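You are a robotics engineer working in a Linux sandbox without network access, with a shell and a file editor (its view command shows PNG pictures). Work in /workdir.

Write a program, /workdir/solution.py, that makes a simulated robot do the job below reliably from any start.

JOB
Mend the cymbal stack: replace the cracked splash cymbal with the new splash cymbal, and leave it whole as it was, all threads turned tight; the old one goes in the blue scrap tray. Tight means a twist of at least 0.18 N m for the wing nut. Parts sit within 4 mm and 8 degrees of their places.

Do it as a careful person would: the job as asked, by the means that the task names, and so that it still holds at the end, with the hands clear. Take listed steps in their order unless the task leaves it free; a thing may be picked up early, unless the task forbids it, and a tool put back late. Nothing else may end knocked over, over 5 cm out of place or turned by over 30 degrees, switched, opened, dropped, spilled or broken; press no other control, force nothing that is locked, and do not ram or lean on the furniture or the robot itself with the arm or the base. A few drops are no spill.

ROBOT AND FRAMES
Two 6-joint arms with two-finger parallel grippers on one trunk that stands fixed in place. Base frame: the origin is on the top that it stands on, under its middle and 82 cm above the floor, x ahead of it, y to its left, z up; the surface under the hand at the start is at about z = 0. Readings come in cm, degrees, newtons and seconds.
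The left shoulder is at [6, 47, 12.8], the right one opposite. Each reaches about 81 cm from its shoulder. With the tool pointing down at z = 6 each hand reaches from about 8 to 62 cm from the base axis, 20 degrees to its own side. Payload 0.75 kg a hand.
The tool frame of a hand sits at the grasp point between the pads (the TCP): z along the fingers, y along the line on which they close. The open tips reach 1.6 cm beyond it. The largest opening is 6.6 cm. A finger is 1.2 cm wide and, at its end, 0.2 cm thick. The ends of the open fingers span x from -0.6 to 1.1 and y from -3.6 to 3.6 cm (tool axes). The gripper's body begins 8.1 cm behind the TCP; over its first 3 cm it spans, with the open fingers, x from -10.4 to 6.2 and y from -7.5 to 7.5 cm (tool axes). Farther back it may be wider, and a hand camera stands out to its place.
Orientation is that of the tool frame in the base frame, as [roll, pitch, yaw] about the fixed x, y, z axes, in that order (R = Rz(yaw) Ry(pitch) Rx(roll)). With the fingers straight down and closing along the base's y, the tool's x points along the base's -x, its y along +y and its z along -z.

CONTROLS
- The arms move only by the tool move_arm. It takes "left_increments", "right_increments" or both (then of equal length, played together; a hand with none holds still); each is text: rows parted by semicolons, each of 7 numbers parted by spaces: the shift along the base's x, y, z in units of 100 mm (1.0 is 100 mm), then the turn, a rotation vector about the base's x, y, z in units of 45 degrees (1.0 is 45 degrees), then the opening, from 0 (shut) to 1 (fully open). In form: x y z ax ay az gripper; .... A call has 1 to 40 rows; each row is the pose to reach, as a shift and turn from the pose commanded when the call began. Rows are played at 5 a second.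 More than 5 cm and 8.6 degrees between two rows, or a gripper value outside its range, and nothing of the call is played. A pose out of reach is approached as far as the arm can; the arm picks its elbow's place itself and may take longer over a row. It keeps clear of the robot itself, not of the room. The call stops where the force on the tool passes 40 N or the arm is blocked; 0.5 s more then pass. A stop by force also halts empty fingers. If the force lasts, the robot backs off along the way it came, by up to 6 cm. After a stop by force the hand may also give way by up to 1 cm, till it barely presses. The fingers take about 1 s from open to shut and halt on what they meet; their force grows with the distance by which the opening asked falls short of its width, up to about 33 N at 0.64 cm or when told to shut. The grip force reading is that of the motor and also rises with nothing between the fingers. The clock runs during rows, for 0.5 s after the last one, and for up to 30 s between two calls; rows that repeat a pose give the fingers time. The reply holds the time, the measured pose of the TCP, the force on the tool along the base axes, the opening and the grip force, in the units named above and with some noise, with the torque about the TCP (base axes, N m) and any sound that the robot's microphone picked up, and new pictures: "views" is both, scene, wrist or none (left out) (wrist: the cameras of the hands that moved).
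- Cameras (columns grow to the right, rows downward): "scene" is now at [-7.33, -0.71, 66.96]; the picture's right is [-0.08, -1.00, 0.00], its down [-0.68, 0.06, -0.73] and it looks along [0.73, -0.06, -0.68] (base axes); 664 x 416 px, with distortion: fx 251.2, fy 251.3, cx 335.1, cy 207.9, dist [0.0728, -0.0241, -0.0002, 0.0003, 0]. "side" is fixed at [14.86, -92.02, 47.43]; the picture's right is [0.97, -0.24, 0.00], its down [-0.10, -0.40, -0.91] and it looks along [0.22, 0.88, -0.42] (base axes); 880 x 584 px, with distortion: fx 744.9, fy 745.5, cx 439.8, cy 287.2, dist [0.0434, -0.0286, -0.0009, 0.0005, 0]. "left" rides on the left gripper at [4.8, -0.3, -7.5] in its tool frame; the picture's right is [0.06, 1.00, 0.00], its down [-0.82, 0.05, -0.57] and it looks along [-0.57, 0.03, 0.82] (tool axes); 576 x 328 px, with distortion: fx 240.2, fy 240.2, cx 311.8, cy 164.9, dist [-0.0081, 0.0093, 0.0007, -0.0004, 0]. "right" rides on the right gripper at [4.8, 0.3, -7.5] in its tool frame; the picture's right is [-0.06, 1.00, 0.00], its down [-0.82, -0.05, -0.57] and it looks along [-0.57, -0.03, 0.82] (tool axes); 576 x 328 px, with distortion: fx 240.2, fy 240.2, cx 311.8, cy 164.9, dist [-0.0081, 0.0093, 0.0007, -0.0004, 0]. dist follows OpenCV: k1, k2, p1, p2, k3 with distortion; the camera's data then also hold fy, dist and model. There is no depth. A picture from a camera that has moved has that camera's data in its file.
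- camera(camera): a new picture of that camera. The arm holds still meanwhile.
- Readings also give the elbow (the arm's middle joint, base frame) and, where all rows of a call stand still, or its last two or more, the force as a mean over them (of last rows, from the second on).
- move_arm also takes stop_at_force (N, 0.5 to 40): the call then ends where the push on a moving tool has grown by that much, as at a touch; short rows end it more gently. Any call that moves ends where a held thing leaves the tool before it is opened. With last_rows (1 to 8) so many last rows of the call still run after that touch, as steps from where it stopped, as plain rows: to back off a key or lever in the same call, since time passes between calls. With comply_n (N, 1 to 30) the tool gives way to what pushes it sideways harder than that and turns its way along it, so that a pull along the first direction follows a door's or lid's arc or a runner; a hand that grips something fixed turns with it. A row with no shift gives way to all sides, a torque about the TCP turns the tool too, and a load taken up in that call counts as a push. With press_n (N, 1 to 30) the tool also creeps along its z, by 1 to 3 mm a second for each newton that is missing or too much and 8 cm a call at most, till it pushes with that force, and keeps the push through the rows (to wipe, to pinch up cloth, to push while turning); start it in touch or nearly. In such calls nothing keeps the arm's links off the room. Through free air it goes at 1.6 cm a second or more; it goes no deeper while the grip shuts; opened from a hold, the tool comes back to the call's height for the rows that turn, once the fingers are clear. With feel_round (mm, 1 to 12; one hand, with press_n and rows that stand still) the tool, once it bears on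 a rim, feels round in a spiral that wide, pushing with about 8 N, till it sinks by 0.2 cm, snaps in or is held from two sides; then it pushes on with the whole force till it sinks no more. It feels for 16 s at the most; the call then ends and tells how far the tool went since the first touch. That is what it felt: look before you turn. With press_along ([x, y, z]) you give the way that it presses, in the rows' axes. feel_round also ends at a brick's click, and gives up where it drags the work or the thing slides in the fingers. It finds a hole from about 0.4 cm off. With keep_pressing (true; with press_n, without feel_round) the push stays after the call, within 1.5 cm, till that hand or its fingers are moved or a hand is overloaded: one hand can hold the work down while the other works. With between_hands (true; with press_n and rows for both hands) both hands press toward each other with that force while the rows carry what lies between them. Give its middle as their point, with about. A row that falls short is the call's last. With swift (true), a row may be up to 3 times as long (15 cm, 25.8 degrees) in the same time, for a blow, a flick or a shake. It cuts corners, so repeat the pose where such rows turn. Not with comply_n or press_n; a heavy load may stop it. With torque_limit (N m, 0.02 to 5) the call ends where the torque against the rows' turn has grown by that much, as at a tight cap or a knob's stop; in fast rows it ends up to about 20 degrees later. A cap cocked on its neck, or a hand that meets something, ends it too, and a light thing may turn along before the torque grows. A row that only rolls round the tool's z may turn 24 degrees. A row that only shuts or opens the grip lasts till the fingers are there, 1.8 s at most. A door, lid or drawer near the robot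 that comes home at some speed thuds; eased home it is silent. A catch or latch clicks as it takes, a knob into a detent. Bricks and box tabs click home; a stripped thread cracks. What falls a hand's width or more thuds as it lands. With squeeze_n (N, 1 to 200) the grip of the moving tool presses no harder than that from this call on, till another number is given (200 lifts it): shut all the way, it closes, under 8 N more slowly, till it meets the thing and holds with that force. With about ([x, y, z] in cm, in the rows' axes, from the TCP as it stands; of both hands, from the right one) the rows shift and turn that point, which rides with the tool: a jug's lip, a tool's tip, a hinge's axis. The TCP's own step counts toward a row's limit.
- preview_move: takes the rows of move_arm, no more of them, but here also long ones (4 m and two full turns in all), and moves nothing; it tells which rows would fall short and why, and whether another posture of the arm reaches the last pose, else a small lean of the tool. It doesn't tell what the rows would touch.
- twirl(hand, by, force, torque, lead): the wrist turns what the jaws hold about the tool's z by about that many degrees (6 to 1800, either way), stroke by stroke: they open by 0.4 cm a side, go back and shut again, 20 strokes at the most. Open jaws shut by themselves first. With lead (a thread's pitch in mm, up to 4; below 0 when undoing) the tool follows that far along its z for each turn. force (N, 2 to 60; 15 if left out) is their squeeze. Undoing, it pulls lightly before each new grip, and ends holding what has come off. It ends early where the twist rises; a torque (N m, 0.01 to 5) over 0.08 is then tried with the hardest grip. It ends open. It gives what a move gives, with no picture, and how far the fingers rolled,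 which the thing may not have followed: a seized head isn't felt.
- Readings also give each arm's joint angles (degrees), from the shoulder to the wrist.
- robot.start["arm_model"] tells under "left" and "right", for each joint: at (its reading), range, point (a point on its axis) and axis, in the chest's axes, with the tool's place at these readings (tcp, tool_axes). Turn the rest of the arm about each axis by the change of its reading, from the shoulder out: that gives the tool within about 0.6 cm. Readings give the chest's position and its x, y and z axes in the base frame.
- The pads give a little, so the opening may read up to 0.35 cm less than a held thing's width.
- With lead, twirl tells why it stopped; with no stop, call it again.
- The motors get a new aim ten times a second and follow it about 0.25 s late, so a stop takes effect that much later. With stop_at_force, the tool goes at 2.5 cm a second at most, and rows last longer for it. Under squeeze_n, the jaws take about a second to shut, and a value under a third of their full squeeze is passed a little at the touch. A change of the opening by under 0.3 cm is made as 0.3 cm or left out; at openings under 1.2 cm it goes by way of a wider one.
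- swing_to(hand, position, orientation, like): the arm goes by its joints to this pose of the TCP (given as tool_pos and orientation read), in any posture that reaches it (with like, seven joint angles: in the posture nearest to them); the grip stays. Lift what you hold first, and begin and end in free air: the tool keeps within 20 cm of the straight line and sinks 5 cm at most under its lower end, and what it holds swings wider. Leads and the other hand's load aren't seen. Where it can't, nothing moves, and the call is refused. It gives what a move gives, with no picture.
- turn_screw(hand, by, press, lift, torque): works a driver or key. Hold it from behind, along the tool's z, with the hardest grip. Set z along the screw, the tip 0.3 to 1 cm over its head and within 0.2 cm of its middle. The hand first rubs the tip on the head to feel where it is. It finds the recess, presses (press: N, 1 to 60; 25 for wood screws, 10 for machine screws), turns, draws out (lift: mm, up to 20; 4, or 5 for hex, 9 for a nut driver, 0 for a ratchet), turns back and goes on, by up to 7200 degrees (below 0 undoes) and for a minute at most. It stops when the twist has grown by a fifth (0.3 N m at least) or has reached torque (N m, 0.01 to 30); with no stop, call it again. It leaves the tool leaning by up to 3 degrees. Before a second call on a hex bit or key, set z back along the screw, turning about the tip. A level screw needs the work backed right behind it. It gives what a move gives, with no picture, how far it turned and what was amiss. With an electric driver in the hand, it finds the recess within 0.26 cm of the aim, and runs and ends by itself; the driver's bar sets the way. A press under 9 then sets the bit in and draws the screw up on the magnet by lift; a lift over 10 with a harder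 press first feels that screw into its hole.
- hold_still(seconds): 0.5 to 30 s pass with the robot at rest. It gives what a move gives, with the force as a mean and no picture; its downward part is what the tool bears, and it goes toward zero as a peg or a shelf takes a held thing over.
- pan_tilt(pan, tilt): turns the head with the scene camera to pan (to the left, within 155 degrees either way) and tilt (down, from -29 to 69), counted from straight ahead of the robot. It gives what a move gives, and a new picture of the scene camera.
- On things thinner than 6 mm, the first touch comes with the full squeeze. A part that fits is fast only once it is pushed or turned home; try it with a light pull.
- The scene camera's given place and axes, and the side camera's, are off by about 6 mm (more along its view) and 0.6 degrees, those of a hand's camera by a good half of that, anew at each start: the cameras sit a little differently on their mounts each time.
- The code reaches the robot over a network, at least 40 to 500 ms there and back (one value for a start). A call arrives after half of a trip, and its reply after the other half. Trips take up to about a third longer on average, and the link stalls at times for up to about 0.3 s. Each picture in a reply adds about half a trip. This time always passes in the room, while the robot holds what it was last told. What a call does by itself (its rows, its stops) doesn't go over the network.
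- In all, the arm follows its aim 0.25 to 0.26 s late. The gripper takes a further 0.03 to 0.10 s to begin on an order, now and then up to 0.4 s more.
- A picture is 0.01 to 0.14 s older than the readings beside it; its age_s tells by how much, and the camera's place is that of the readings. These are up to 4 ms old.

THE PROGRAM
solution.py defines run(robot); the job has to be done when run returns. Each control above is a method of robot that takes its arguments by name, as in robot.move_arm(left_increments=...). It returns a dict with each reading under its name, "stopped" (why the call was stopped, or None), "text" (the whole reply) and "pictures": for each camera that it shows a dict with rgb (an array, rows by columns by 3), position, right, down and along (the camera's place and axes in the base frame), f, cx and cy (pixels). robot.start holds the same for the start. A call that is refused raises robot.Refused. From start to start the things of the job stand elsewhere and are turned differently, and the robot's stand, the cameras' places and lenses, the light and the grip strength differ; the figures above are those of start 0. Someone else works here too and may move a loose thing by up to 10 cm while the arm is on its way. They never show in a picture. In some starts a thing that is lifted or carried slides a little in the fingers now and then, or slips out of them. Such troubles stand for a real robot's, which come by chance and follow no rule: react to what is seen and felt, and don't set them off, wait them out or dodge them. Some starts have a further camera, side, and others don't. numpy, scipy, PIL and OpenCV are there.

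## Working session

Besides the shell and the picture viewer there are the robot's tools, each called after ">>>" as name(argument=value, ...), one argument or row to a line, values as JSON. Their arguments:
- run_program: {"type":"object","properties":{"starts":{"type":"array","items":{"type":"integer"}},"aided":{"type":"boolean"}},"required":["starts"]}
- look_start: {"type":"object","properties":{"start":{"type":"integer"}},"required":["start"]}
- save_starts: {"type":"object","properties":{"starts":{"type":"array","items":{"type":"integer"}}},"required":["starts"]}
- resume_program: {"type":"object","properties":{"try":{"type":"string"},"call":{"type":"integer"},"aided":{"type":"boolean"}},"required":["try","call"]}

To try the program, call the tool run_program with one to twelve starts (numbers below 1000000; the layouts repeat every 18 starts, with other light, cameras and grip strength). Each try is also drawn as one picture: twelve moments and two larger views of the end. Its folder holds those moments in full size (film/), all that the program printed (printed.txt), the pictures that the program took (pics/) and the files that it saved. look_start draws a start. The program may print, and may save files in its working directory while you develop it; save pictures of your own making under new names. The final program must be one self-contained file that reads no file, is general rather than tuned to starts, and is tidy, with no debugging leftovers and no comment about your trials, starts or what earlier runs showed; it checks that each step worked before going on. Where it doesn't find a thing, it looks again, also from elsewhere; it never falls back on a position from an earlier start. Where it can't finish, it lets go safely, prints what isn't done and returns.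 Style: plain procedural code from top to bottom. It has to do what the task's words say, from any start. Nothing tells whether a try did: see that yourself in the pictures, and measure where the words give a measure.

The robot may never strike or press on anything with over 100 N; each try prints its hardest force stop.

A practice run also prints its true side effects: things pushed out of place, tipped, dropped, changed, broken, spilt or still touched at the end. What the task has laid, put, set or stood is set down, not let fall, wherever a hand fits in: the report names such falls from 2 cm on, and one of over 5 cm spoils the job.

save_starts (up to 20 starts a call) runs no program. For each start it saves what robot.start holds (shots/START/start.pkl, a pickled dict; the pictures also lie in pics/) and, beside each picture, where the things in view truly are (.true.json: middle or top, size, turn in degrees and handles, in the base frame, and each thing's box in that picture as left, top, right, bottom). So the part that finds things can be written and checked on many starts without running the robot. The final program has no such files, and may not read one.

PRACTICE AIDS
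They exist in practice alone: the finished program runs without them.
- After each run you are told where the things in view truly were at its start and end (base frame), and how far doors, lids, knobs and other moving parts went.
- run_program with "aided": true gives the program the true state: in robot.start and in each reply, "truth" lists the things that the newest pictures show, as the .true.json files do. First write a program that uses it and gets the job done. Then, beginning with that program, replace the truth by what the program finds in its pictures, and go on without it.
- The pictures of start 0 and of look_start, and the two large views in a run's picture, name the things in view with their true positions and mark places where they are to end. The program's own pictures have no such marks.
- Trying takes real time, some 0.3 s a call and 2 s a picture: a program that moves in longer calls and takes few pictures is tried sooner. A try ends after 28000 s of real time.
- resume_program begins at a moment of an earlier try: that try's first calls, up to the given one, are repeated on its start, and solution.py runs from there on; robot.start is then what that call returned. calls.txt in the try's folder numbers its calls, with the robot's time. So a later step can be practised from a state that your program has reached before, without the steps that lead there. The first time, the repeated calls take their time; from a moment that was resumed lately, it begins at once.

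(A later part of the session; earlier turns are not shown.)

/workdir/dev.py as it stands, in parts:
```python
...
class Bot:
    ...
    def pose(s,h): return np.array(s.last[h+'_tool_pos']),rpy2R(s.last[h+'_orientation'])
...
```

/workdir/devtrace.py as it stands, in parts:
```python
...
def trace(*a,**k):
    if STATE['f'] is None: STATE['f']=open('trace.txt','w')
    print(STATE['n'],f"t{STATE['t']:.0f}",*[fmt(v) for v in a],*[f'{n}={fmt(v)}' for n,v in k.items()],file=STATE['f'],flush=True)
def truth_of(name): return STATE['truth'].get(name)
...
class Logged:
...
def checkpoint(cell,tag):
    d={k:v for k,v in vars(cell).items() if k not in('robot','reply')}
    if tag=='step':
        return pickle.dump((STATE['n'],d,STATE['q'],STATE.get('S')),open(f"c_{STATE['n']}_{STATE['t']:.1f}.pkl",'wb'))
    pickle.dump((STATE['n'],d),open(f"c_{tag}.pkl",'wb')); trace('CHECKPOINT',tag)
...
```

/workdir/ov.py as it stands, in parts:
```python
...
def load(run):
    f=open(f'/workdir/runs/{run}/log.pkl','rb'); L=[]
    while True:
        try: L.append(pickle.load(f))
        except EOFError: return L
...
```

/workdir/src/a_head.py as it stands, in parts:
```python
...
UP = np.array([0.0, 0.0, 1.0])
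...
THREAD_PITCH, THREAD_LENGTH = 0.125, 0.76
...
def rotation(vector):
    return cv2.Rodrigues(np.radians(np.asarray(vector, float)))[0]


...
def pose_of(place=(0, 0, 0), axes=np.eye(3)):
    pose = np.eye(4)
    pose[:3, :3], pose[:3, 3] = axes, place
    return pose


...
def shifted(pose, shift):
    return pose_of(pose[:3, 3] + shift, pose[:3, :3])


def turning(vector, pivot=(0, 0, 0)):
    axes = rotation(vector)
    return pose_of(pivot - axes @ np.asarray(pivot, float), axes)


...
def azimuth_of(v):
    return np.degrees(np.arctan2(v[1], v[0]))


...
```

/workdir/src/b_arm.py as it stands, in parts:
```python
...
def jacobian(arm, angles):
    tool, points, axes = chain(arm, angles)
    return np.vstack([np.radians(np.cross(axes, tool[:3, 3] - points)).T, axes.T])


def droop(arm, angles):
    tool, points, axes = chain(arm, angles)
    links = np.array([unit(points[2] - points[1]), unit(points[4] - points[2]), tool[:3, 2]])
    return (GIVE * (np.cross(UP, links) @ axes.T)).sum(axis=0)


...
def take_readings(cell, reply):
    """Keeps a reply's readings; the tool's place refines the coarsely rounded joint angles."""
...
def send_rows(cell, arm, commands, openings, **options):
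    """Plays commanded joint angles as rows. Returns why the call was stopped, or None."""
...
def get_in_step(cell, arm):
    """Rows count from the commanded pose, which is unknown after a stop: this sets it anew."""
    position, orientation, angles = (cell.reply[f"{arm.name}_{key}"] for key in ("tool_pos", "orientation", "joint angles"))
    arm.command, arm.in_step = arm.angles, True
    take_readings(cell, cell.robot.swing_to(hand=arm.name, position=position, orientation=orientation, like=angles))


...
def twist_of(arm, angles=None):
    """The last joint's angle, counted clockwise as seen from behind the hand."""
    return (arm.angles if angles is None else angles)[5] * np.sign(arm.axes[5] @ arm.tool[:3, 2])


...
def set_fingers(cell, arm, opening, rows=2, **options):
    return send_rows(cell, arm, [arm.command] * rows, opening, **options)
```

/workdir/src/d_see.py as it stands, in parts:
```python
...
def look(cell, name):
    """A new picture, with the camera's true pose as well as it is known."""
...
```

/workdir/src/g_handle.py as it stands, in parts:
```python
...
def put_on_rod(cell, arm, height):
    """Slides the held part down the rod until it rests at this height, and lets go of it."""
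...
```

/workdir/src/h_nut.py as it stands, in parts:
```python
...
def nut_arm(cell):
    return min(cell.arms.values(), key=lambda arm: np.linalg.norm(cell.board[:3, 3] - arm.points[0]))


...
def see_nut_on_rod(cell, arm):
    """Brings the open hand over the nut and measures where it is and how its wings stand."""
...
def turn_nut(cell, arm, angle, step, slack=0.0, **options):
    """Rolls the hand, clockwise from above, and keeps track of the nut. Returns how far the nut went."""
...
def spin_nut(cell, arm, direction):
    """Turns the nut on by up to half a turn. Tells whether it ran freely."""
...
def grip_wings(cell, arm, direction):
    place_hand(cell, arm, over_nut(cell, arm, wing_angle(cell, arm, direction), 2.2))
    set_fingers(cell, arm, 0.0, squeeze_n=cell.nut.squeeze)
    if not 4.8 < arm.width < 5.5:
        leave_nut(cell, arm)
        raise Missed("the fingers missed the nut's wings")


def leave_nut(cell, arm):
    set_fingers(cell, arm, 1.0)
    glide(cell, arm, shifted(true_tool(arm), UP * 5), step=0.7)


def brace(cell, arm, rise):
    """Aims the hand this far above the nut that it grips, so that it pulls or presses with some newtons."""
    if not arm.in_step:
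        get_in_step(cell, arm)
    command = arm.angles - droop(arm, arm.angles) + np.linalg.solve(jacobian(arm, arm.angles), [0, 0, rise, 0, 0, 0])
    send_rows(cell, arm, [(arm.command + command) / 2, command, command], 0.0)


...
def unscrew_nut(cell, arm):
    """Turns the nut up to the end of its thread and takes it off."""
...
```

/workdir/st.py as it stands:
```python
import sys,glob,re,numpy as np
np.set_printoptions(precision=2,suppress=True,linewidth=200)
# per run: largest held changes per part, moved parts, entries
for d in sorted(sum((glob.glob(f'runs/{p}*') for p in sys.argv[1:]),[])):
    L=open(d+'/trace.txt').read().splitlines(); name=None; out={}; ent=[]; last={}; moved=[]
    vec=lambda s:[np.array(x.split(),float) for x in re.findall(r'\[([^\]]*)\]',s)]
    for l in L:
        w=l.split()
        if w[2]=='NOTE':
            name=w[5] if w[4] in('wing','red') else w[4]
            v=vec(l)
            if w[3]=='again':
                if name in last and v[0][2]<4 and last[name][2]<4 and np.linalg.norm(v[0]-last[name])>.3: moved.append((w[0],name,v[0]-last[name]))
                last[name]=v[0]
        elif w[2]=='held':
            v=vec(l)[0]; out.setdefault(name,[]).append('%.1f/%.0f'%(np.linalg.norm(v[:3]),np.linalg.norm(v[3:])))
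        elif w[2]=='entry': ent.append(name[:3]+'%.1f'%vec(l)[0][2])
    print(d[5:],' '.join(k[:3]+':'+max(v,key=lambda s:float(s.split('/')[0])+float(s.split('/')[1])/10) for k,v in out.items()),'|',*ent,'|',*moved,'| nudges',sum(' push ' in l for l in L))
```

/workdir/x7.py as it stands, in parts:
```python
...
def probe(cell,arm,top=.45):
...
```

```bash
cd /workdir && ./tr 058_start21 "STEP|MISSED|turn|FIRM|WHERE|STOP|STAND" 170 | tail -50
```

```text
307 t756 turn 175.04 154.50 11.706 [ 0.17 -0.11  2.96] 3.11 T 0.04 F 0.70 None
312 t767 turn 200.54 180.20 11.644 [ 0.23 -0.08  2.73] 3.11 T 0.05 F 3.10 None
316 t777 turn 200.34 179.80 11.581 [ 0.18 -0.13  3.1 ] 3.11 T 0.03 F -3.80 None
321 t789 turn 200.54 179.90 11.519 [ 0.17 -0.1   2.61] 3.12 T 0.07 F 2.40 None
325 t799 turn 200.64 180.10 11.456 [ 0.15 -0.15  2.82] 3.11 T 0.05 F -3.50 None
330 t810 turn 200.54 179.90 11.394 [ 0.34 -0.13  3.03] 3.12 T 0.05 F -1.50 None
335 t822 turn 200.64 180.10 11.331 [ 0.14 -0.16  2.81] 3.12 T 0.04 F -1.10 None
339 t832 turn 200.54 180.30 11.269 [ 0.2  -0.11  2.99] 3.12 T 0.06 F 0.00 None
343 t842 turn 200.24 179.60 11.206 [ 0.18 -0.09  2.96] 3.10 T 0.03 F -2.30 None
347 t851 turn 200.64 180.10 11.144 [ 0.16 -0.08  3.05] 3.12 T 0.05 F 0.00 None
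351 t861 turn 200.54 179.80 11.081 [ 0.08 -0.15  3.05] 3.11 T 0.08 F -0.40 None
355 t872 turn 200.74 179.90 11.019 [ 0.16 -0.07  3.2 ] 3.12 T 0.06 F 0.80 None
359 t877 WHERE down 0.00 d 6 [38.3, -5.0, 12.4] bell [38.2, -5.0, 10.0] [9.1, 11.0] -127.00 0 stand [38.3, -5.0, 6.9] -90.00
368 t897 turn 45 44.60 11.003 [-0.07 -0.05  2.23] 5.08 T 0.04 F 8.70 None
370 t900 turn -2.00 -1.70 11.004 [-0.07 -0.06  2.24] 5.08 T -0.06 F -0.30 None
371 t901 turn -2.00 -2.10 11.005 [-0.07 -0.07  2.24] 5.08 T -0.07 F -0.50 None
371 t901 FIRM 11.005 False -0.50
374 t904 WHERE stroke -41.00 d -0 [38.3, -5.0, 12.4] bell [38.4, -5.0, 10.0] [9.1, 11.0] -127.00 0 stand [38.3, -5.0, 6.9] -90.00
379 t913 turn 45 44.50 10.989 [-0.01  0.03  2.21] 5.08 T 0.06 F 1.70 None
381 t916 turn -2.00 -1.70 10.990 [-0.01  0.04  2.21] 5.08 T -0.04 F -3.50 None
382 t917 turn -2.00 -2.00 10.991 [-0.01  0.03  2.21] 5.08 T -0.05 F -4.50 None
382 t917 FIRM 10.991 False -4.50
385 t920 WHERE stroke -82.00 d -0 [38.3, -5.0, 12.4] bell [38.4, -5.0, 10.0] [9.1, 11.0] -127.00 0 stand [38.3, -5.0, 6.9] -90.00
389 t927 turn 45 44.50 10.975 [-0.01  0.03  2.23] 5.08 T 0.05 F 0.00 None
391 t930 turn -2.00 -1.70 10.976 [-0.    0.03  2.24] 5.08 T -0.03 F -1.50 None
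392 t931 turn -2.00 -1.90 10.976 [-0.01  0.03  2.24] 5.08 T -0.08 F -5.40 None
392 t931 FIRM 10.976 False -5.40
395 t934 WHERE stroke -123.00 d -1 [38.3, -5.0, 12.4] bell [38.4, -5.0, 10.0] [9.1, 11.0] -127.00 0 stand [38.3, -5.0, 6.9] -90.00
399 t942 turn 45 44.30 10.961 [0.03 0.03 2.24] 5.08 T 0.04 F 8.30 None
401 t944 turn -2.00 -1.90 10.962 [0.03 0.02 2.25] 5.08 T -0.06 F 0.30 None
402 t946 turn -2.00 -1.90 10.962 [0.03 0.02 2.25] 5.08 T -0.09 F 0.50 None
402 t946 FIRM 10.962 False 0.50
405 t949 WHERE stroke -163.00 d -0 [38.3, -5.0, 12.3] bell [38.4, -5.0, 10.0] [9.0, 10.9] -127.00 0 stand [38.3, -5.0, 6.9] -90.00
409 t958 turn 45 44.50 10.947 [-0.04 -0.02  2.28] 5.08 T 0.05 F -0.70 None
411 t961 turn -2.00 -1.50 10.947 [-0.03 -0.03  2.28] 5.08 T -0.05 F -6.50 None
412 t962 turn -2.00 -2.20 10.948 [-0.03 -0.03  2.28] 5.08 T -0.04 F -7.20 None
412 t962 FIRM 10.948 False -7.20
415 t965 WHERE stroke 156.00 d -0 [38.3, -5.0, 12.3] bell [38.4, -5.0, 10.0] [9.0, 10.9] -127.00 0 stand [38.3, -5.0, 6.9] -90.00
419 t970 STOPPED move_arm stopped in row 5 (right hand): the torque grew by the amount asked; the commanded pose is now the measuone
419 t970 turn 45 9.20 10.945 [0.01 0.05 2.33] 5.09 T -0.02 F 1.60 stopped in row 5 (right hand): the torque grew by the amount asked; the commanded pose is now the measuo
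422 t974 turn -2.00 -1.50 10.946 [0.01 0.04 2.33] 5.09 T -0.01 F -1.70 None
423 t975 turn -2.00 -2.00 10.946 [0.01 0.04 2.33] 5.09 T -0.05 F -1.80 None
423 t975 FIRM 10.946 False -1.80
426 t978 WHERE stroke 154.00 d 3 [38.3, -5.0, 12.3] bell [38.3, -5.0, 10.0] [9.0, 10.9] -127.00 0 stand [38.3, -5.0, 6.9] -90.00
431 t985 STOPPED move_arm stopped in row 5 (right hand): the torque grew by the amount asked; the commanded pose is now the measuone
431 t985 turn 45 6.30 10.944 [0.02 0.09 2.32] 5.07 T -0.05 F 1.00 stopped in row 5 (right hand): the torque grew by the amount asked; the commanded pose is now the measuo
434 t989 turn -2.00 -1.70 10.945 [0.03 0.08 2.33] 5.07 T -0.05 F -6.40 None
435 t990 turn -2.00 -1.80 10.945 [0.02 0.1  2.33] 5.07 T -0.05 F -1.60 None
435 t990 FIRM 10.945 False -1.60
438 t993 WHERE stroke 154.00 d 6 [38.3, -5.0, 12.3] bell [38.3, -5.0, 10.0] [9.0, 10.9] -127.00 0 stand [38.3, -5.0, 6.9] -90.00
```

```bash
cd /workdir && python st.py 058; for d in runs/058_start*; do echo $d $(grep -E " pull " $d/trace.txt | cut -d' ' -f4) $(grep FIRM $d/trace.txt | awk '{print $4, substr($5,1,1)}' | tail -5); done
```

```text
058_start0 nut:0.2/6 fel:0.1/0 cra:0.2/1 bel:1.5/9 new:0.3/2 | new11.8 fel11.5 bel13.4 bel13.6 bel14.1 bel14.5 bel11.5 nut12.6 nut12.1 | | nudges 0
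058_start15 nut:0.3/6 fel:0.3/1 cra:0.0/2 bel:0.3/4 new:0.2/1 | new11.7 fel12.3 bel11.6 nut11.9 | | nudges 0
058_start16 nut:0.3/5 fel:0.1/1 cra:0.6/4 bel:0.6/3 new:0.1/0 | new11.6 fel12.1 bel12.0 nut12.3 | | nudges 2
058_start17 nut:0.3/5 fel:0.1/0 cra:0.1/1 bel:0.8/2 new:0.2/1 | new11.6 fel12.0 bel11.8 nut12.1 | | nudges 0
058_start20 nut:0.2/7 fel:0.1/1 cra:0.1/2 bel:1.2/9 new:0.2/1 | new11.4 fel12.0 bel11.8 nut12.6 nut11.9 | | nudges 0
058_start21 nut:0.4/7 fel:0.3/1 cra:0.1/2 bel:0.2/3 new:0.2/1 | new11.7 fel12.3 bel11.8 nut12.2 | | nudges 0
058_start22 nut:0.6/5 fel:0.2/1 cra:0.1/2 bel:1.2/8 new:0.2/1 | new11.4 fel12.0 bel11.9 nut12.0 | | nudges 0
058_start23 nut:1.8/7 fel:0.1/0 cra:0.4/1 bel:0.5/3 new:0.4/1 | new11.4 fel12.1 bel11.8 nut12.0 | | nudges 0
058_start24 nut:0.2/5 fel:0.1/2 cra:0.2/1 bel:0.2/2 new:0.1/1 | new11.6 fel11.8 bel11.8 nut12.5 nut11.9 | | nudges 0
058_start25 nut:0.3/5 fel:0.2/2 cra:0.5/2 bel:0.7/4 new:1.2/4 | new11.5 fel12.1 bel11.7 nut12.4 | | nudges 0
058_start26 nut:0.2/3 fel:0.2/1 cra:0.2/1 bel:0.3/1 new:0.2/1 | new11.6 fel12.1 bel11.7 nut11.9 | | nudges 0
058_start27 nut:0.5/5 fel:0.1/1 cra:0.3/2 bel:0.3/2 new:0.2/1 | new11.5 fel12.1 bel11.7 nut12.1 | | nudges 0
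runs/058_start0 1.15 10.963 F 10.949 F 10.935 F 10.919 T 10.914 T
runs/058_start15 0.93 10.964 F 10.950 F 10.935 F 10.921 T 10.916 T
runs/058_start16 1.32 10.965 F 10.950 F 10.936 F 10.920 T 10.915 T
runs/058_start17 1.30 10.964 F 10.950 F 10.935 F 10.920 T 10.917 T
runs/058_start20 1.16 10.974 F 10.960 F 10.946 F 10.931 T 10.926 T
runs/058_start21 1.43 10.976 F 10.962 F 10.948 F 10.946 F 10.945 F
runs/058_start22 1.63 10.963 F 10.949 F 10.935 F 10.919 T 10.914 T
runs/058_start23 1.09 10.963 F 10.949 F 10.935 F 10.919 T 10.914 T
runs/058_start24 1.44 10.963 F 10.949 F 10.935 F 10.919 T 10.914 T
runs/058_start25 1.08 10.962 F 10.947 F 10.933 F 10.918 T 10.912 T
runs/058_start26 1.49 10.965 F 10.951 F 10.936 F 10.921 T 10.915 T
runs/058_start27 1.40 10.965 F 10.951 F 10.936 F 10.921 T 10.916 T
```

```bash
cd /workdir && cat mx; ls x*.py; cat x16.py; ls runs/058_start21/c_*; sed -n '412,422p' runs/058_start21/calls.txt | cut -c1-150; ./tr 054 "WHERE|turn|seat" 160 | tail -30
```

```text
#!/bin/bash
# mx xN.py: dev build with an experiment's run()
cd /workdir; python - "$1" <<'PY'
import sys
open('/tmp/job.py','w').write(open('xt.py').read()+open('src/z_run.py').read().split('def run(')[0]+open(sys.argv[1]).read())
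PY
python build.py /tmp/job.py && python -c "import ast;ast.parse(open('solution.py').read())" && python -m pyflakes solution.py 2>/dev/null | grep -v "devtrace\|may be undefined"
exit 0
x1.py
x10.py
x11.py
x12.py
x13.py
x14.py
x15.py
x16.py
x2.py
x3.py
x4.py
x5.py
x6.py
x7.py
x8.py
x9.py
xb.py
xs.py
xt.py
xt_old.py
def sync(cell,arm,tag):
    look(cell,arm.name); t=truth_of('wing nut'); b=truth_of('bell cymbal'); s=truth_of('cymbal stand')
    old=azimuth_of(cell.nut.pose[:3,1]); d=(t['yaw']-old+90)%180-90
    trace('WHERE',tag,'z %.3f'%cell.nut.pose[2,3],'nut',t['yaw'],t['centre'],'d %.0f'%d,'bell',b['centre'],b['foot_top_z'],b['yaw'],b['tilt'],'stand',s['centre'],s['yaw'])
    return t['yaw']
def spanner(cell,arm,direction,span,limit=.45,tag=''):
    y0=sync(cell,arm,'before')
    z=cell.nut.pose[2,3]
    for turn in (0,180):
        mid=pose_of(on_board(cell,0,0,z+2.8)[:3,3],tool_axes(y0+90+turn+direction*(47-span/2),90,0))
        a=angles_for(arm,mid)
        if a is not None and -92<twist_of(arm,a)<92: break
    mid=mid@pose_of((-.22,0,0))
    pose=mid@turning(UP*-direction*(span/2+12))
    roll(cell,arm,twist_of(arm,angles_for(arm,pose))-twist_of(arm),20)
    glide(cell,arm,pose,step=.6); settle(cell,arm,pose,(.08,.08,.3))
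    set_fingers(cell,arm,2.8/6.6)
    log=[]; t0=twist_of(arm); step=3
    while abs(twist_of(arm)-t0)<span+12:
        roll(cell,arm,direction*step,5,2); T=cell.reply[arm.name+'_ft_torque'][2]*direction
        log.append(f'{abs(twist_of(arm)-t0):.0f}:{T*100:.0f}'); step=1.5 if T>.11 else min(4,step+1)
        if T>limit: break
    trace('SURVEY',tag,direction,arm.width,cell.reply[arm.name+'_ft_force'],' '.join(log))
    roll(cell,arm,-direction*6,5,2); set_fingers(cell,arm,1.0)
    y1=sync(cell,arm,'after'); d=(y0-y1+180)%360-180
    cell.nut.pose=pose_of(on_board(cell,0,0,z-THREAD_PITCH*d/360)[:3,3],rotation(UP*(y1+90)))
    return T>limit

def lift(cell,arm,dz):
    J=jacobian(arm,arm.angles); dq=np.linalg.solve(J,[0,0,dz,0,0,0])
    send_rows(cell,arm,[arm.command+dq*s for s in (.5,1,1)],0.0)
def wiggle(cell,arm,tag,n=4):
    log=[]; t0=twist_of(arm); F=[]
    for d in [2]*n+[-2]*(2*n)+[2]*n:
        if log and abs(T)>.45 and T*d>0: continue
        roll(cell,arm,d,5,2); T=cell.reply[arm.name+'_ft_torque'][2]; log.append(f'{twist_of(arm)-t0:.0f}:{T*100:.0f}'); F.append(arm.force[2])
    trace('SURVEY',tag,'z',true_tool(arm)[2,3],'F %.1f'%np.mean(F),' '.join(log))
def pulls(cell,arm):
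    grip_wings(cell,arm,1); up=0
    for dz in (0,-.3,-.3,-.3,.9,.3,.3,.3,.3,.3):
        lift(cell,arm,dz); up+=dz; wiggle(cell,arm,'up %.1f'%up)
    lift(cell,arm,-up); set_fingers(cell,arm,1.0); sync(cell,arm,'after')

def drive(cell,arm,dz,most,tries=4):
    grip_wings(cell,arm,1); lift(cell,arm,dz); t0=twist_of(arm); log=[]; F=[]; z0=cell.nut.pose[2,3]; step=2
    while twist_of(arm)<min(t0+most,100) and tries:
        roll(cell,arm,step,5,2); T=cell.reply[arm.name+'_ft_torque'][2]; log.append(f'{twist_of(arm)-t0:.0f}:{T*100:.0f}'); F.append(arm.force[2])
        step=2 if T<.15 else 1
        if T>.4:
            tries-=1; log.append('<')
            for k in range(5):
                roll(cell,arm,-2,5,2); T=cell.reply[arm.name+'_ft_torque'][2]; log.append(f'{twist_of(arm)-t0:.0f}:{T*100:.0f}')
                if T<-.4: break
            log.append('>')
    cell.nut.pose[2,3]=z0-THREAD_PITCH*(twist_of(arm)-t0)/360; turn_nut(cell,arm,.01)
    trace('SURVEY drive %.3f'%z0,'F %.1f'%np.mean(F),' '.join(log))
    lift(cell,arm,-dz); set_fingers(cell,arm,1.0)


def brace(cell,arm,rise):
    if not arm.in_step: get_in_step(cell,arm)
    c=arm.angles-droop(arm,arm.angles)+np.linalg.solve(jacobian(arm,arm.angles),[0,0,rise,0,0,0])
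    send_rows(cell,arm,[(arm.command+c)/2,c,c],0.0)

def cycle(cell,arm,tag):
    z0=cell.nut.pose[2,3]
    while cell.nut.pose[2,3]>NUT_SEAT+.17:
        grip_wings(cell,arm,1); turn_nut(cell,arm,90-twist_of(arm),torque_limit=.2); set_fingers(cell,arm,1.0)
    crossed=False; log=[]; T=0
    while T<.35 and cell.nut.pose[2,3]>10.8:
        grip_wings(cell,arm,1); brace(cell,arm,.4)
        while twist_of(arm)<88 and T<.35:
            turn_nut(cell,arm,15 if not crossed else 8 if T<.12 else 3,5); T=cell.reply[arm.name+'_ft_torque'][2]
            if not crossed:
                look(cell,arm.name)
                if truth_of('wing nut')['centre'][2]<12.45: crossed=True; trace('SURVEY crossed 11.05 at %.3f'%cell.nut.pose[2,3])
            else: log.append('%.0f:%.0f'%((cell.nut.pose[2,3]-10)*1000,T*100))
        if T>=.35:
            trace('SURVEY',tag,'F',arm.force[2],' '.join(log[-14:])); wiggle(cell,arm,'up',3)
        set_fingers(cell,arm,1.0)
    sync(cell,arm,'after')
    trace('STEP'); checkpoint(cell,'step')
def off_and_on(cell,arm,spin,push):
    for stroke in range(40):
        grip_wings(cell, arm, -1)
        if stroke==0: brace(cell,arm,-.8); turn_nut(cell,arm,-30,5); brace(cell,arm,0)
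        turn_nut(cell, arm, -90 - twist_of(arm))
        if cell.nut.pose[2, 3] > NUT_SEAT + THREAD_LENGTH - 0.1 and nut_is_free(cell, arm): break
        set_fingers(cell, arm, 1.0)
    look(cell,arm.name); z=truth_of('wing nut')['centre'][2]
    tool=true_tool(arm); glide(cell,arm,shifted(tool,UP*.6),step=.2); turn_nut(cell,arm,spin)
    look(cell,arm.name); z1=truth_of('wing nut')['centre'][2]
    glide(cell,arm,shifted(true_tool(arm),-UP*(z1-13.16+push)),step=.1)
    look(cell,arm.name); z2=truth_of('wing nut')['centre'][2]; F=arm.force[2]
    set_fingers(cell,arm,1.0); look(cell,arm.name)
    trace('SURVEY off at %.3f'%cell.nut.pose[2,3],z,z1,z2,'F',F,truth_of('wing nut')['centre'][2])
    cell.nut.pose[2,3]=11.76; sync(cell,arm,'after')
def run(robot):
    robot = Logged(robot)
    cell = SimpleNamespace(robot=robot)
    resumed(cell)
    arm=nut_arm(cell)
    for spin,push in ((40,-.2),(100,.6),(160,0)):
        off_and_on(cell,arm,spin,push)
        cycle(cell,arm,f'{spin} {push}')
    leave_nut(cell,arm)
runs/058_start21/c_144_343.2.pkl
runs/058_start21/c_151_357.2.pkl
runs/058_start21/c_161_384.6.pkl
runs/058_start21/c_172_415.8.pkl
runs/058_start21/c_179_433.3.pkl
runs/058_start21/c_186_455.2.pkl
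runs/058_start21/c_203_489.7.pkl
runs/058_start21/c_245_596.3.pkl
runs/058_start21/c_264_645.7.pkl
runs/058_start21/c_280_682.9.pkl
runs/058_start21/c_300_733.0.pkl
runs/058_start21/c_61_156.1.pkl
412 962.1 s move_arm
413 963.4 s move_arm
414 964.7 s move_arm
415 965.0 s camera
416 966.2 s move_arm
417 967.5 s move_arm
418 968.8 s move_arm
419 970.5 s move_arm
420 971.5 s swing_to
421 972.8 s move_arm
422 974.1 s move_arm
719 t1433 turn 14.20 11.15 [-0.09 -0.   13.39] 5.07 [0.21, -0.11, 0.1] None
721 t1434 turn 15.39 11.14 [ 0.01 -0.   13.41] 5.07 [-0.1, 0.1, 0.05] None
723 t1436 turn 14.84 11.14 [ 0.09 -0.06 13.43] 5.07 [-0.08, 0.25, 0.05] None
725 t1438 turn 15.13 11.13 [ 0.22 -0.17 13.43] 5.07 [-0.09, 0.24, 0.08] None
727 t1439 turn 15.17 11.12 [ 0.42 -0.39 13.39] 5.07 [0.06, 0.22, 0.0] None
729 t1441 turn 14.88 11.12 [ 0.5  -0.47 13.4 ] 5.07 [0.39, 0.13, 0.03] None
731 t1442 turn 15.11 11.11 [ 0.58 -0.56 13.39] 5.07 [0.54, 0.0, 0.05] None
733 t1444 turn 14.92 11.11 [ 0.6  -0.67 13.38] 5.07 [0.58, 0.07, 0.05] None
735 t1446 turn 15.31 11.10 [ 0.62 -0.76 13.39] 5.07 [0.63, -0.03, 0.07] None
737 t1447 turn 14.77 11.10 [ 0.6  -0.83 13.41] 5.11 [0.61, -0.08, 0.08] None
739 t1449 turn 14.61 11.09 [ 0.58 -0.9  13.41] 5.11 [0.6, -0.34, 0.05] None
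741 t1451 turn 15.14 11.09 [ 0.52 -0.97 13.42] 5.11 [0.37, -0.35, 0.06] None
750 t1464 turn 14.50 11.08 [-0.04 -0.32 13.37] 5.11 [0.16, 0.07, 0.07] None
752 t1465 turn 14.85 11.08 [ 0.1  -0.32 13.37] 5.11 [-0.02, 0.18, 0.12] None
754 t1467 turn 15.00 11.07 [ 0.34 -0.56 13.36] 5.11 [0.0, 0.44, 0.06] None
756 t1468 turn 14.97 11.07 [ 0.47 -0.7  13.39] 5.07 [0.4, -0.11, 0.08] None
758 t1470 turn 15.09 11.06 [ 0.69 -0.94 13.37] 5.07 [0.38, 0.18, 0.09] None
760 t1472 turn 15.06 11.06 [ 0.87 -1.13 13.39] 5.07 [0.48, 0.16, 0.08] None
762 t1473 turn 14.85 11.05 [ 0.95 -1.29 13.39] 5.07 [0.62, 0.06, 0.01] None
764 t1475 turn 7.98 11.05 [ 1.   -1.38 13.39] 5.11 [0.52, 0.27, 0.05] None
765 t1476 turn 7.90 11.05 [ 1.03 -1.46 13.39] 5.11 [0.68, -0.08, 0.06] None
766 t1477 turn 8.10 11.04 [ 1.03 -1.5  13.39] 5.11 [0.62, 0.13, 0.12] None
767 t1478 turn 2.90 11.04 [ 1.01 -1.54 13.4 ] 5.11 [0.61, -0.18, 0.08] None
768 t1480 turn 7.80 11.04 [ 1.   -1.59 13.4 ] 5.11 [0.6, -0.08, 0.1] None
769 t1481 turn 8.20 11.04 [ 0.99 -1.64 13.41] 5.11 [0.35, 0.02, 0.08] None
770 t1482 turn 7.70 11.03 [ 0.96 -1.68 13.41] 5.11 [0.28, -0.08, 0.11] None
771 t1483 turn 8.10 11.03 [ 0.92 -1.72 13.42] 5.11 [0.36, -0.19, 0.1] None
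772 t1484 turn 8.20 11.03 [ 0.91 -1.77 13.46] 5.11 [0.27, -0.15, 0.12] None
773 t1486 turn 3.00 11.03 [ 0.85 -1.76 13.46] 5.11 [0.37, -0.17, 0.08] None
774 t1487 turn 8.10 11.03 [ 0.78 -1.74 13.48] 5.11 [0.27, -0.13, 0.1] None
```

```bash
cd /workdir && cat > x17.py <<'EOF'
def bias(cell, arm, v):
    if not arm.in_step: get_in_step(cell, arm)
    command = arm.angles - droop(arm, arm.angles) + np.linalg.solve(jacobian(arm, arm.angles), v)
    send_rows(cell, arm, [(arm.command + command) / 2, command, command], 0.0)

def sync(cell,arm,tag):
    look(cell,arm.name); t=truth_of('wing nut'); b=truth_of('bell cymbal'); s=truth_of('cymbal stand')
    d=(t['yaw']-azimuth_of(cell.nut.pose[:3,1])+90)%180-90
    cell.nut.pose=cell.nut.pose@shifted(turning(UP*d),UP*THREAD_PITCH*d/360)
    cell.nut.pose[:2,3]=(cell.board[:3,3]+np.array(t['centre'])-STATE['S'])[:2]
    trace('WHERE',tag,'%.3f'%cell.nut.pose[2,3],t['yaw'],'d %.0f'%d,t['centre'],'bell',b['centre'],b['foot_top_z'],b['yaw'],b['tilt'],'stand',s['centre'],s['yaw'])

def forward(cell,arm,angle,limit=.4):
    log=[]; t0=twist_of(arm); T=0
    while twist_of(arm)-t0<angle and T<limit:
        turn_nut(cell,arm,1.5 if T>.12 else 4,4,rests=2); T=cell.reply[arm.name+'_ft_torque'][2]; log.append('%.0f:%.0f'%(twist_of(arm)-t0,T*100))
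    trace('SURVEY',arm.force,' '.join(log))
    return T<limit

def run(robot):
    import pickle
    from devtrace import STATE as ST
    global STATE; STATE=ST
    robot = Logged(robot)
    cell = SimpleNamespace(robot=robot)
    n,d,q,S=pickle.load(open('/workdir/runs/058_start21/c_300_733.0.pkl','rb')); vars(cell).update(d); STATE['S']=S; STATE['n']=415
    take_readings(cell,robot.start)
    arm=nut_arm(cell); arm.in_step=False; arm.opening=1.0; get_in_step(cell,arm)
    cell.nut.pose=pose_of([*cell.nut.pose[:2,3],10.948],rotation(UP*(156-90)))
    sync(cell,arm,'first')
    for tag,v in (('press',[0,0,-.5,0,0,0]),('none',[0]*6),('+x',[.5,0,-.5,0,0,0]),('-x',[-.5,0,-.5,0,0,0]),('+y',[0,.5,-.5,0,0,0]),('-y',[0,-.5,-.5,0,0,0]),('hard',[0,0,-2,0,0,0]),('up',[0,0,.8,0,0,0])):
        grip_wings(cell,arm,1); turn_nut(cell,arm,-25,5)
        bias(cell,arm,np.array(v,float))
        passed=forward(cell,arm,36)
        if not passed: turn_nut(cell,arm,-4,2)
        brace(cell,arm,0); set_fingers(cell,arm,1.0); sync(cell,arm,tag)
        if passed: break
    leave_nut(cell,arm)
EOF
./mx x17.py
```

```text
(no output)
```

>>> resume_program(
  try="058_start21",
  call=415,
  aided=true,
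)

```text
start 21: the program ran to its end; ended at 1150 s after 139 calls; force stops 0; side effects: none; picture: runs/059_start21/film.png
truly, at the start (base frame, cm): new splash cymbal middle [39.3, 21.0, 5.4], turned -90.0 degrees; bell cymbal middle [38.3, -5.0, 10.0], turned -90.0 degrees; wing nut middle [38.3, -5.0, 12.4], turned -90.0 degrees; cracked splash cymbal middle [38.3, -5.0, 7.2], turned -90.0 degrees; scrap top [35.8, -30.0, 1.2], turned -90.0 degrees; cymbal stand middle [38.3, -5.0, 6.9], turned -90.0 degrees; blue scrap tray middle [35.8, -30.0, 2.2], turned -90.0 degrees; cymbal board middle [35.8, -5.5, 3.8], turned -90.0 degrees; cymbal leaflet middle [62.1, -7.3, 13.3], turned -88.0 degrees
truly, at the end (base frame, cm): new splash cymbal middle [38.3, -4.8, 7.2], turned -99.0 degrees; bell cymbal middle [38.4, -5.0, 10.0], turned -128.0 degrees; wing nut middle [38.3, -4.9, 12.3], turned 149.0 degrees; cracked splash cymbal middle [34.4, -31.1, 2.4], turned -125.0 degrees; scrap top [35.8, -30.0, 1.2], turned -90.0 degrees; cymbal stand middle [38.3, -4.9, 6.9], turned -91.0 degrees; cymbal board middle [35.8, -5.5, 3.8], turned -90.0 degrees; cymbal leaflet middle [62.1, -7.3, 13.3], turned -88.0 degrees; blue scrap tray middle [35.8, -30.0, 2.2], turned -90.0 degrees
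```

```bash
cd /workdir && ./tr 059 "SURVEY|WHERE" 220
```

```text
417 t966 WHERE first 10.948 156.00 d -0 [38.3, -5.0, 12.3] bell [38.4, -5.0, 10.0] [9.0, 10.9] -127.00 0 stand [38.3, -5.0, 6.9] -90.00
433 t989 SURVEY [-6.1 -8.5  0.2] 3:4 7:10 12:7 16:10 19:3 24:0 28:1 32:3 33:52
437 t992 WHERE press 10.946 149.00 d 1 [38.3, -5.0, 12.3] bell [38.4, -5.0, 10.0] [9.0, 10.9] -127.00 0 stand [38.3, -5.0, 6.9] -90.00
448 t1008 SURVEY [-3.6 -5.6 -0.3] 4:5 8:6 12:7 16:6 19:4 23:2 25:51
452 t1012 WHERE none 10.946 149.00 d 1 [38.3, -5.0, 12.3] bell [38.4, -5.0, 10.0] [9.0, 10.9] -127.00 0 stand [38.3, -5.0, 6.9] -90.00
463 t1028 SURVEY [-5.6 -7.3 -0.7] 3:5 7:6 11:6 16:3 19:4 23:3 25:45
467 t1032 WHERE +x 10.946 149.00 d 0 [38.3, -5.0, 12.3] bell [38.4, -5.0, 10.0] [9.0, 10.9] -128.00 0 stand [38.3, -5.0, 6.9] -90.00
479 t1049 SURVEY [10.2 10.6  8.1] 4:2 8:9 12:8 16:7 20:4 24:3 25:53
483 t1053 WHERE -x 10.946 149.00 d 0 [38.3, -5.0, 12.3] bell [38.4, -5.0, 10.0] [9.0, 10.9] -128.00 0 stand [38.3, -5.0, 6.9] -90.00
495 t1070 SURVEY [ -8.6 -12.2  -0.5] 4:4 8:3 12:4 16:0 20:6 24:6 26:43
499 t1074 WHERE +y 10.946 149.00 d -0 [38.3, -4.9, 12.3] bell [38.4, -5.0, 10.0] [9.0, 10.9] -128.00 0 stand [38.3, -4.9, 6.9] -90.00
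513 t1094 SURVEY [10.1 13.4  6.7] 4:5 7:4 12:6 15:5 19:7 23:3 25:39 26:54
517 t1098 WHERE -y 10.946 149.00 d 2 [38.3, -4.9, 12.3] bell [38.4, -5.0, 10.0] [9.0, 10.9] -128.00 0 stand [38.3, -4.9, 6.9] -90.00
530 t1117 SURVEY [-1.3 -2.4 14.6] 4:4 7:4 11:9 16:6 19:4 23:6 25:44
534 t1121 WHERE hard 10.946 149.00 d 0 [38.4, -4.9, 12.3] bell [38.5, -5.0, 10.0] [9.0, 10.9] -128.00 0 stand [38.4, -4.9, 6.9] -90.00
548 t1142 SURVEY [ 4.5  4.9 -6.2] 4:5 8:5 12:4 16:6 20:2 23:9 25:40
552 t1146 WHERE up 10.946 149.00 d 0 [38.3, -4.9, 12.3] bell [38.4, -5.0, 10.0] [9.0, 10.9] -128.00 0 stand [38.3, -4.9, 6.9] -91.00
```

```bash
cd /workdir && python - <<'EOF'
import glob,re
for d in sorted(glob.glob('runs/05[678]_start*')):
    L=open(d+'/trace.txt').read().splitlines(); z=None; out=[]; f=''; stops=[]
    for l in L:
        w=l.split()
        if w[2]=='FIRM': z=w[3]; f=w[4][0]
        if w[2]=='turn' and 'stopped' in l and z: stops.append(w[5])
        if w[2]=='WHERE' and w[3]=='stroke':
            c=re.findall(r'\[([^\]]*)\]',l); out.append((z,f,int(float(w[4])),c[0].split(', ')[2],c[2]))
    if not out: continue
    k=[i for i,o in enumerate(out) if o[3]=='12.3'][0]
    kb=[o[0] for o in out if o[4].startswith('9.0')][:1]
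    print(d[5:],'cross',out[k-1][0],out[k][0],'yaw',out[k][2],'bell drop',kb,'first firm',[o[0] for o in out if o[1]=='T'][:1],'end',out[-1][:3],'stops',stops)
EOF
```

```text
056_start1 cross 10.977 10.963 yaw -88 bell drop ['10.963'] first firm ['10.919'] end ('10.914', 'T', 132) stops []
056_start10 cross 10.977 10.963 yaw -160 bell drop ['10.963'] first firm ['10.919'] end ('10.914', 'T', 58) stops []
056_start2 cross 10.978 10.964 yaw 78 bell drop ['10.964'] first firm ['10.920'] end ('10.915', 'T', -64) stops []
056_start3 cross 10.978 10.964 yaw -162 bell drop ['10.964'] first firm ['10.920'] end ('10.915', 'T', 57) stops []
057_start11 cross 10.978 10.964 yaw 26 bell drop ['10.964'] first firm ['10.904'] end ('10.902', 'T', -148) stops ['10.901']
057_start12 cross 10.959 10.945 yaw -86 bell drop ['10.945'] first firm ['10.900'] end ('10.895', 'T', 131) stops []
057_start13 cross 10.981 10.967 yaw -2 bell drop ['10.967'] first firm ['10.924'] end ('10.919', 'T', -142) stops []
057_start14 cross 10.978 10.964 yaw -94 bell drop ['10.964'] first firm ['10.920'] end ('10.915', 'T', 126) stops []
057_start4 cross 10.980 10.966 yaw -6 bell drop ['10.966'] first firm ['10.922'] end ('10.917', 'T', -147) stops []
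057_start5 cross 10.978 10.964 yaw 76 bell drop ['10.964'] first firm ['10.920'] end ('10.915', 'T', -65) stops []
057_start6 cross 10.978 10.964 yaw -152 bell drop ['10.964'] first firm ['10.920'] end ('10.916', 'T', 68) stops []
057_start7 cross 10.981 10.966 yaw -4 bell drop ['10.966'] first firm ['10.922'] end ('10.918', 'T', -143) stops []
057_start8 cross 10.978 10.963 yaw -152 bell drop ['10.963'] first firm ['10.919'] end ('10.914', 'T', 67) stops []
057_start9 cross 10.950 10.936 yaw 126 bell drop ['10.936'] first firm ['10.906'] end ('10.901', 'T', 27) stops []
058_start0 cross 10.978 10.963 yaw -166 bell drop ['10.963'] first firm ['10.919'] end ('10.914', 'T', 52) stops []
058_start15 cross 10.978 10.964 yaw -167 bell drop ['10.964'] first firm ['10.921'] end ('10.916', 'T', 59) stops ['10.921']
058_start16 cross 10.979 10.965 yaw -164 bell drop ['10.965'] first firm ['10.920'] end ('10.915', 'T', 54) stops []
058_start17 cross 10.978 10.964 yaw -96 bell drop ['10.964'] first firm ['10.920'] end ('10.917', 'T', 131) stops ['10.916']
058_start20 cross 10.974 10.960 yaw -3 bell drop ['10.960'] first firm ['10.931'] end ('10.926', 'T', -102) stops []
058_start21 cross 10.976 10.962 yaw -163 bell drop ['10.962'] first firm [] end ('10.945', 'F', 154) stops ['10.945', '10.944']
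058_start22 cross 10.977 10.963 yaw -153 bell drop ['10.963'] first firm ['10.919'] end ('10.914', 'T', 66) stops []
058_start23 cross 10.977 10.963 yaw -155 bell drop ['10.963'] first firm ['10.919'] end ('10.914', 'T', 65) stops []
058_start24 cross 10.977 10.963 yaw -154 bell drop ['10.963'] first firm ['10.919'] end ('10.914', 'T', 64) stops []
058_start25 cross 10.976 10.962 yaw -154 bell drop ['10.962'] first firm ['10.918'] end ('10.912', 'T', 64) stops []
058_start26 cross 10.979 10.965 yaw -100 bell drop ['10.965'] first firm ['10.921'] end ('10.915', 'T', 119) stops []
058_start27 cross 10.979 10.965 yaw -98 bell drop ['10.965'] first firm ['10.921'] end ('10.916', 'T', 121) stops []
```

```bash
cd /workdir && for d in runs/058_start*; do echo $d; grep -E "NOTE held wing|entry|lowest" $d/trace.txt | tail -3 | cut -c1-130; done | grep -v entry; cat > x18.py <<'EOF'
exec_src=None
EOF
python - <<'EOF'
s=open('/workdir/x17.py').read()
a=s.index("    for tag,v in")
s=s[:a]+'''    def probe(tag):
        while cell.nut.pose[2,3]>11.03: spin_nut(cell,arm,1)
        set_fingers(cell,arm,1.0); sync(cell,arm,'down')
        while cell.nut.pose[2,3]>10.925:
            grip_wings(cell,arm,1); brace(cell,arm,-.5)
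            a=turn_nut(cell,arm,60,4,torque_limit=.4); brace(cell,arm,0); set_fingers(cell,arm,1.0); sync(cell,arm,tag)
            if a<50: trace('SURVEY wall',tag); return False
        trace('SURVEY passed',tag); return True
    for k in range(4): spin_nut(cell,arm,-1)
    sync(cell,arm,'up')
    if probe('two turns back'): return leave_nut(cell,arm)
    for k in range(2):
        leave_nut(cell,arm)
        unscrew_nut(cell,arm)
        trace('STEP'); checkpoint(cell,'step')
        put_on_rod(cell,arm,11.76)
        see_nut_on_rod(cell,arm)
        if probe('again'): return leave_nut(cell,arm)
    leave_nut(cell,arm)
'''
open('/workdir/x18.py','w').write(s)
EOF
./mx x18.py
```

```text
runs/058_start0
311 t738 NOTE held wing nut true [ 0.1  0.  13.4] tilt 1 yaw -40.00 err [-0.15 -0.05  0.08]
312 t740 lowest [-0.11  0.01 11.88] [-7.7 -9.5 -0.3]
runs/058_start15
293 t723 NOTE held wing nut true [ 0.   0.  13.3] tilt 1 yaw -37.00 err [ 0.07  0.02 -0.05]
294 t726 lowest [ 0.15  0.01 11.99] [-7.8 -8.  -2.8]
runs/058_start16
305 t791 NOTE held wing nut true [ 0.1  0.  13.5] tilt 1 yaw -36.00 err [-0.08 -0.07  0.17]
306 t794 lowest [-0.07 -0.02 11.91] [ -7.8 -11.2  -2.4]
runs/058_start17
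301 t717 NOTE held wing nut true [ 0.   0.  13.3] tilt 1 yaw 34.00 err [-0.11  0.09  0.14]
302 t719 lowest [-0.07  0.04 11.85] [-5.8 10.4  2.1]
runs/058_start20
311 t764 NOTE held wing nut true [ 0.   0.  13.1] tilt 0 yaw 136.00 err [0.05 0.04 0.16]
312 t766 lowest [ 0.12 -0.06 11.86] [-3.9 10.7 -3. ]
runs/058_start21
296 t726 NOTE held wing nut true [ 0.   0.  13.4] tilt 1 yaw -32.00 err [-0.02  0.    0.12]
297 t728 lowest [ 0.02 -0.04 11.83] [1.5 0.7 6.4]
runs/058_start22
292 t798 NOTE held wing nut true [ 0.   0.  13.3] tilt 1 yaw -24.00 err [-0.01 -0.08  0.09]
293 t801 lowest [-0.01 -0.02 11.88] [1.7 2.5 8.6]
runs/058_start23
290 t704 NOTE held wing nut true [ 0.   0.  13.3] tilt 1 yaw -26.00 err [-0.03 -0.08  0.11]
291 t707 lowest [ 0.05  0.01 11.88] [-4.4 -8.5  0.9]
runs/058_start24
320 t739 NOTE held wing nut true [ 0.   0.  13.4] tilt 3 yaw -25.00 err [ 0.    0.09 -0.09]
321 t742 lowest [ 0.04  0.11 11.91] [ -5.  -10.7  -3.3]
runs/058_start25
283 t657 NOTE held wing nut true [-0.1  0.  13.9] tilt 3 yaw -24.00 err [ 0.06  0.08 -0.08]
284 t659 lowest [ 0.02  0.03 12.41] [ 5.9 12.1  8. ]
runs/058_start26
306 t738 NOTE held wing nut true [ 0.   0.  13.1] tilt 0 yaw 23.00 err [-0.05  0.05  0.13]
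307 t740 lowest [-0.03 -0.02 11.86] [  6.2 -10.9   4.5]
runs/058_start27
294 t695 NOTE held wing nut true [ 0.  -0.1 13.4] tilt 1 yaw 23.00 err [-0.06  0.15  0.04]
295 t697 lowest [-0.05  0.13 11.83] [-1.8  2.3  9.3]
```

>>> resume_program(
  try="058_start21",
  call=415,
  aided=true,
)

```text
start 21: the program ran to its end; ended at 1114 s after 82 calls; force stops 0; side effects: none; picture: runs/060_start21/film.png
truly, at the start (base frame, cm): new splash cymbal middle [39.3, 21.0, 5.4], turned -90.0 degrees; bell cymbal middle [38.3, -5.0, 10.0], turned -90.0 degrees; wing nut middle [38.3, -5.0, 12.4], turned -90.0 degrees; cracked splash cymbal middle [38.3, -5.0, 7.2], turned -90.0 degrees; scrap top [35.8, -30.0, 1.2], turned -90.0 degrees; cymbal stand middle [38.3, -5.0, 6.9], turned -90.0 degrees; blue scrap tray middle [35.8, -30.0, 2.2], turned -90.0 degrees; cymbal board middle [35.8, -5.5, 3.8], turned -90.0 degrees; cymbal leaflet middle [62.1, -7.3, 13.3], turned -88.0 degrees
truly, at the end (base frame, cm): new splash cymbal middle [38.3, -4.9, 7.2], turned -99.0 degrees; bell cymbal middle [38.4, -5.0, 10.0], turned -128.0 degrees; wing nut middle [38.3, -5.0, 12.3], turned 65.0 degrees; cracked splash cymbal middle [34.4, -31.2, 2.4], turned -125.0 degrees; scrap top [35.8, -30.0, 1.2], turned -90.0 degrees; cymbal stand middle [38.3, -5.0, 6.9], turned -90.0 degrees; cymbal board middle [35.8, -5.5, 3.8], turned -90.0 degrees; cymbal leaflet middle [62.1, -7.3, 13.3], turned -88.0 degrees; blue scrap tray middle [35.8, -30.0, 2.2], turned -90.0 degrees
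```

```bash
cd /workdir && ./tr 060 "SURVEY|WHERE|turn|STEP" 180
```

```text
417 t966 WHERE first 10.948 156.00 d -0 [38.3, -5.0, 12.3] bell [38.4, -5.0, 10.0] [9.0, 10.9] -127.00 0 stand [38.3, -5.0, 6.9] -90.00
424 t979 turn -157.35 -137.00 10.996 [-0.12  0.37  2.6 ] 3.11 T -0.05 F 1.90 None
428 t988 turn -200.35 -179.70 11.058 [-0.15  0.24  2.69] 3.11 T 0.01 F -5.50 None
432 t998 turn -200.65 -180.20 11.121 [-0.13  0.31  2.43] 3.10 T -0.05 F -3.20 None
436 t1008 turn -200.45 -179.80 11.183 [-0.07  0.3   2.45] 3.12 T -0.06 F 2.20 None
438 t1010 WHERE up 11.182 110.00 d -3 [38.3, -5.0, 12.6] bell [38.4, -5.0, 10.0] [9.1, 11.0] -127.00 0 stand [38.3, -5.0, 6.9] -90.00
442 t1018 turn 136.65 116.30 11.142 [ 0.36 -0.12  2.81] 3.13 T 0.04 F -0.30 None
448 t1031 turn 200.35 180.00 11.079 [ 0.2  -0.12  2.57] 3.12 T 0.02 F -3.30 None
452 t1041 turn 200.35 179.70 11.017 [ 0.07 -0.13  2.7 ] 3.12 T 0.03 F -3.80 None
455 t1044 WHERE down 11.020 2.00 d 8 [38.3, -5.0, 12.4] bell [38.4, -5.0, 10.0] [9.1, 11.0] -127.00 0 stand [38.3, -5.0, 6.9] -90.00
461 t1056 turn 60 59.70 10.999 [-0.01  0.03  2.3 ] 5.08 T 0.04 F 0.30 None
464 t1059 WHERE two turns back 10.999 -57.00 d 1 [38.3, -5.0, 12.4] bell [38.4, -5.0, 10.0] [9.1, 11.0] -127.00 0 stand [38.3, -5.0, 6.9] -90.00
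468 t1067 turn 60 59.70 10.978 [-0.02  0.08  2.28] 5.08 T 0.05 F 2.10 None
471 t1070 WHERE two turns back 10.978 -117.00 d -0 [38.3, -5.0, 12.4] bell [38.4, -5.0, 10.0] [9.1, 11.0] -128.00 0 stand [38.3, -5.0, 6.9] -90.00
477 t1081 turn 60 59.80 10.957 [0.03 0.04 2.23] 5.08 T 0.06 F 1.80 None
480 t1084 WHERE two turns back 10.957 -177.00 d -0 [38.3, -5.0, 12.3] bell [38.4, -5.0, 10.0] [9.0, 10.9] -128.00 0 stand [38.3, -5.0, 6.9] -90.00
484 t1094 turn 60 59.70 10.937 [0.02 0.06 2.26] 5.08 T 0.05 F 0.20 None
487 t1096 WHERE two turns back 10.937 124.00 d 1 [38.3, -5.0, 12.3] bell [38.4, -5.0, 10.0] [9.0, 10.9] -128.00 0 stand [38.3, -5.0, 6.9] -90.00
492 t1107 turn 60 59.50 10.916 [-0.01  0.06  2.32] 5.09 T 0.06 F 1.00 None
495 t1110 WHERE two turns back 10.916 65.00 d 0 [38.3, -5.0, 12.3] bell [38.4, -5.0, 10.0] [9.0, 10.9] -128.00 0 stand [38.3, -5.0, 6.9] -90.00
495 t1110 SURVEY passed two turns back
```

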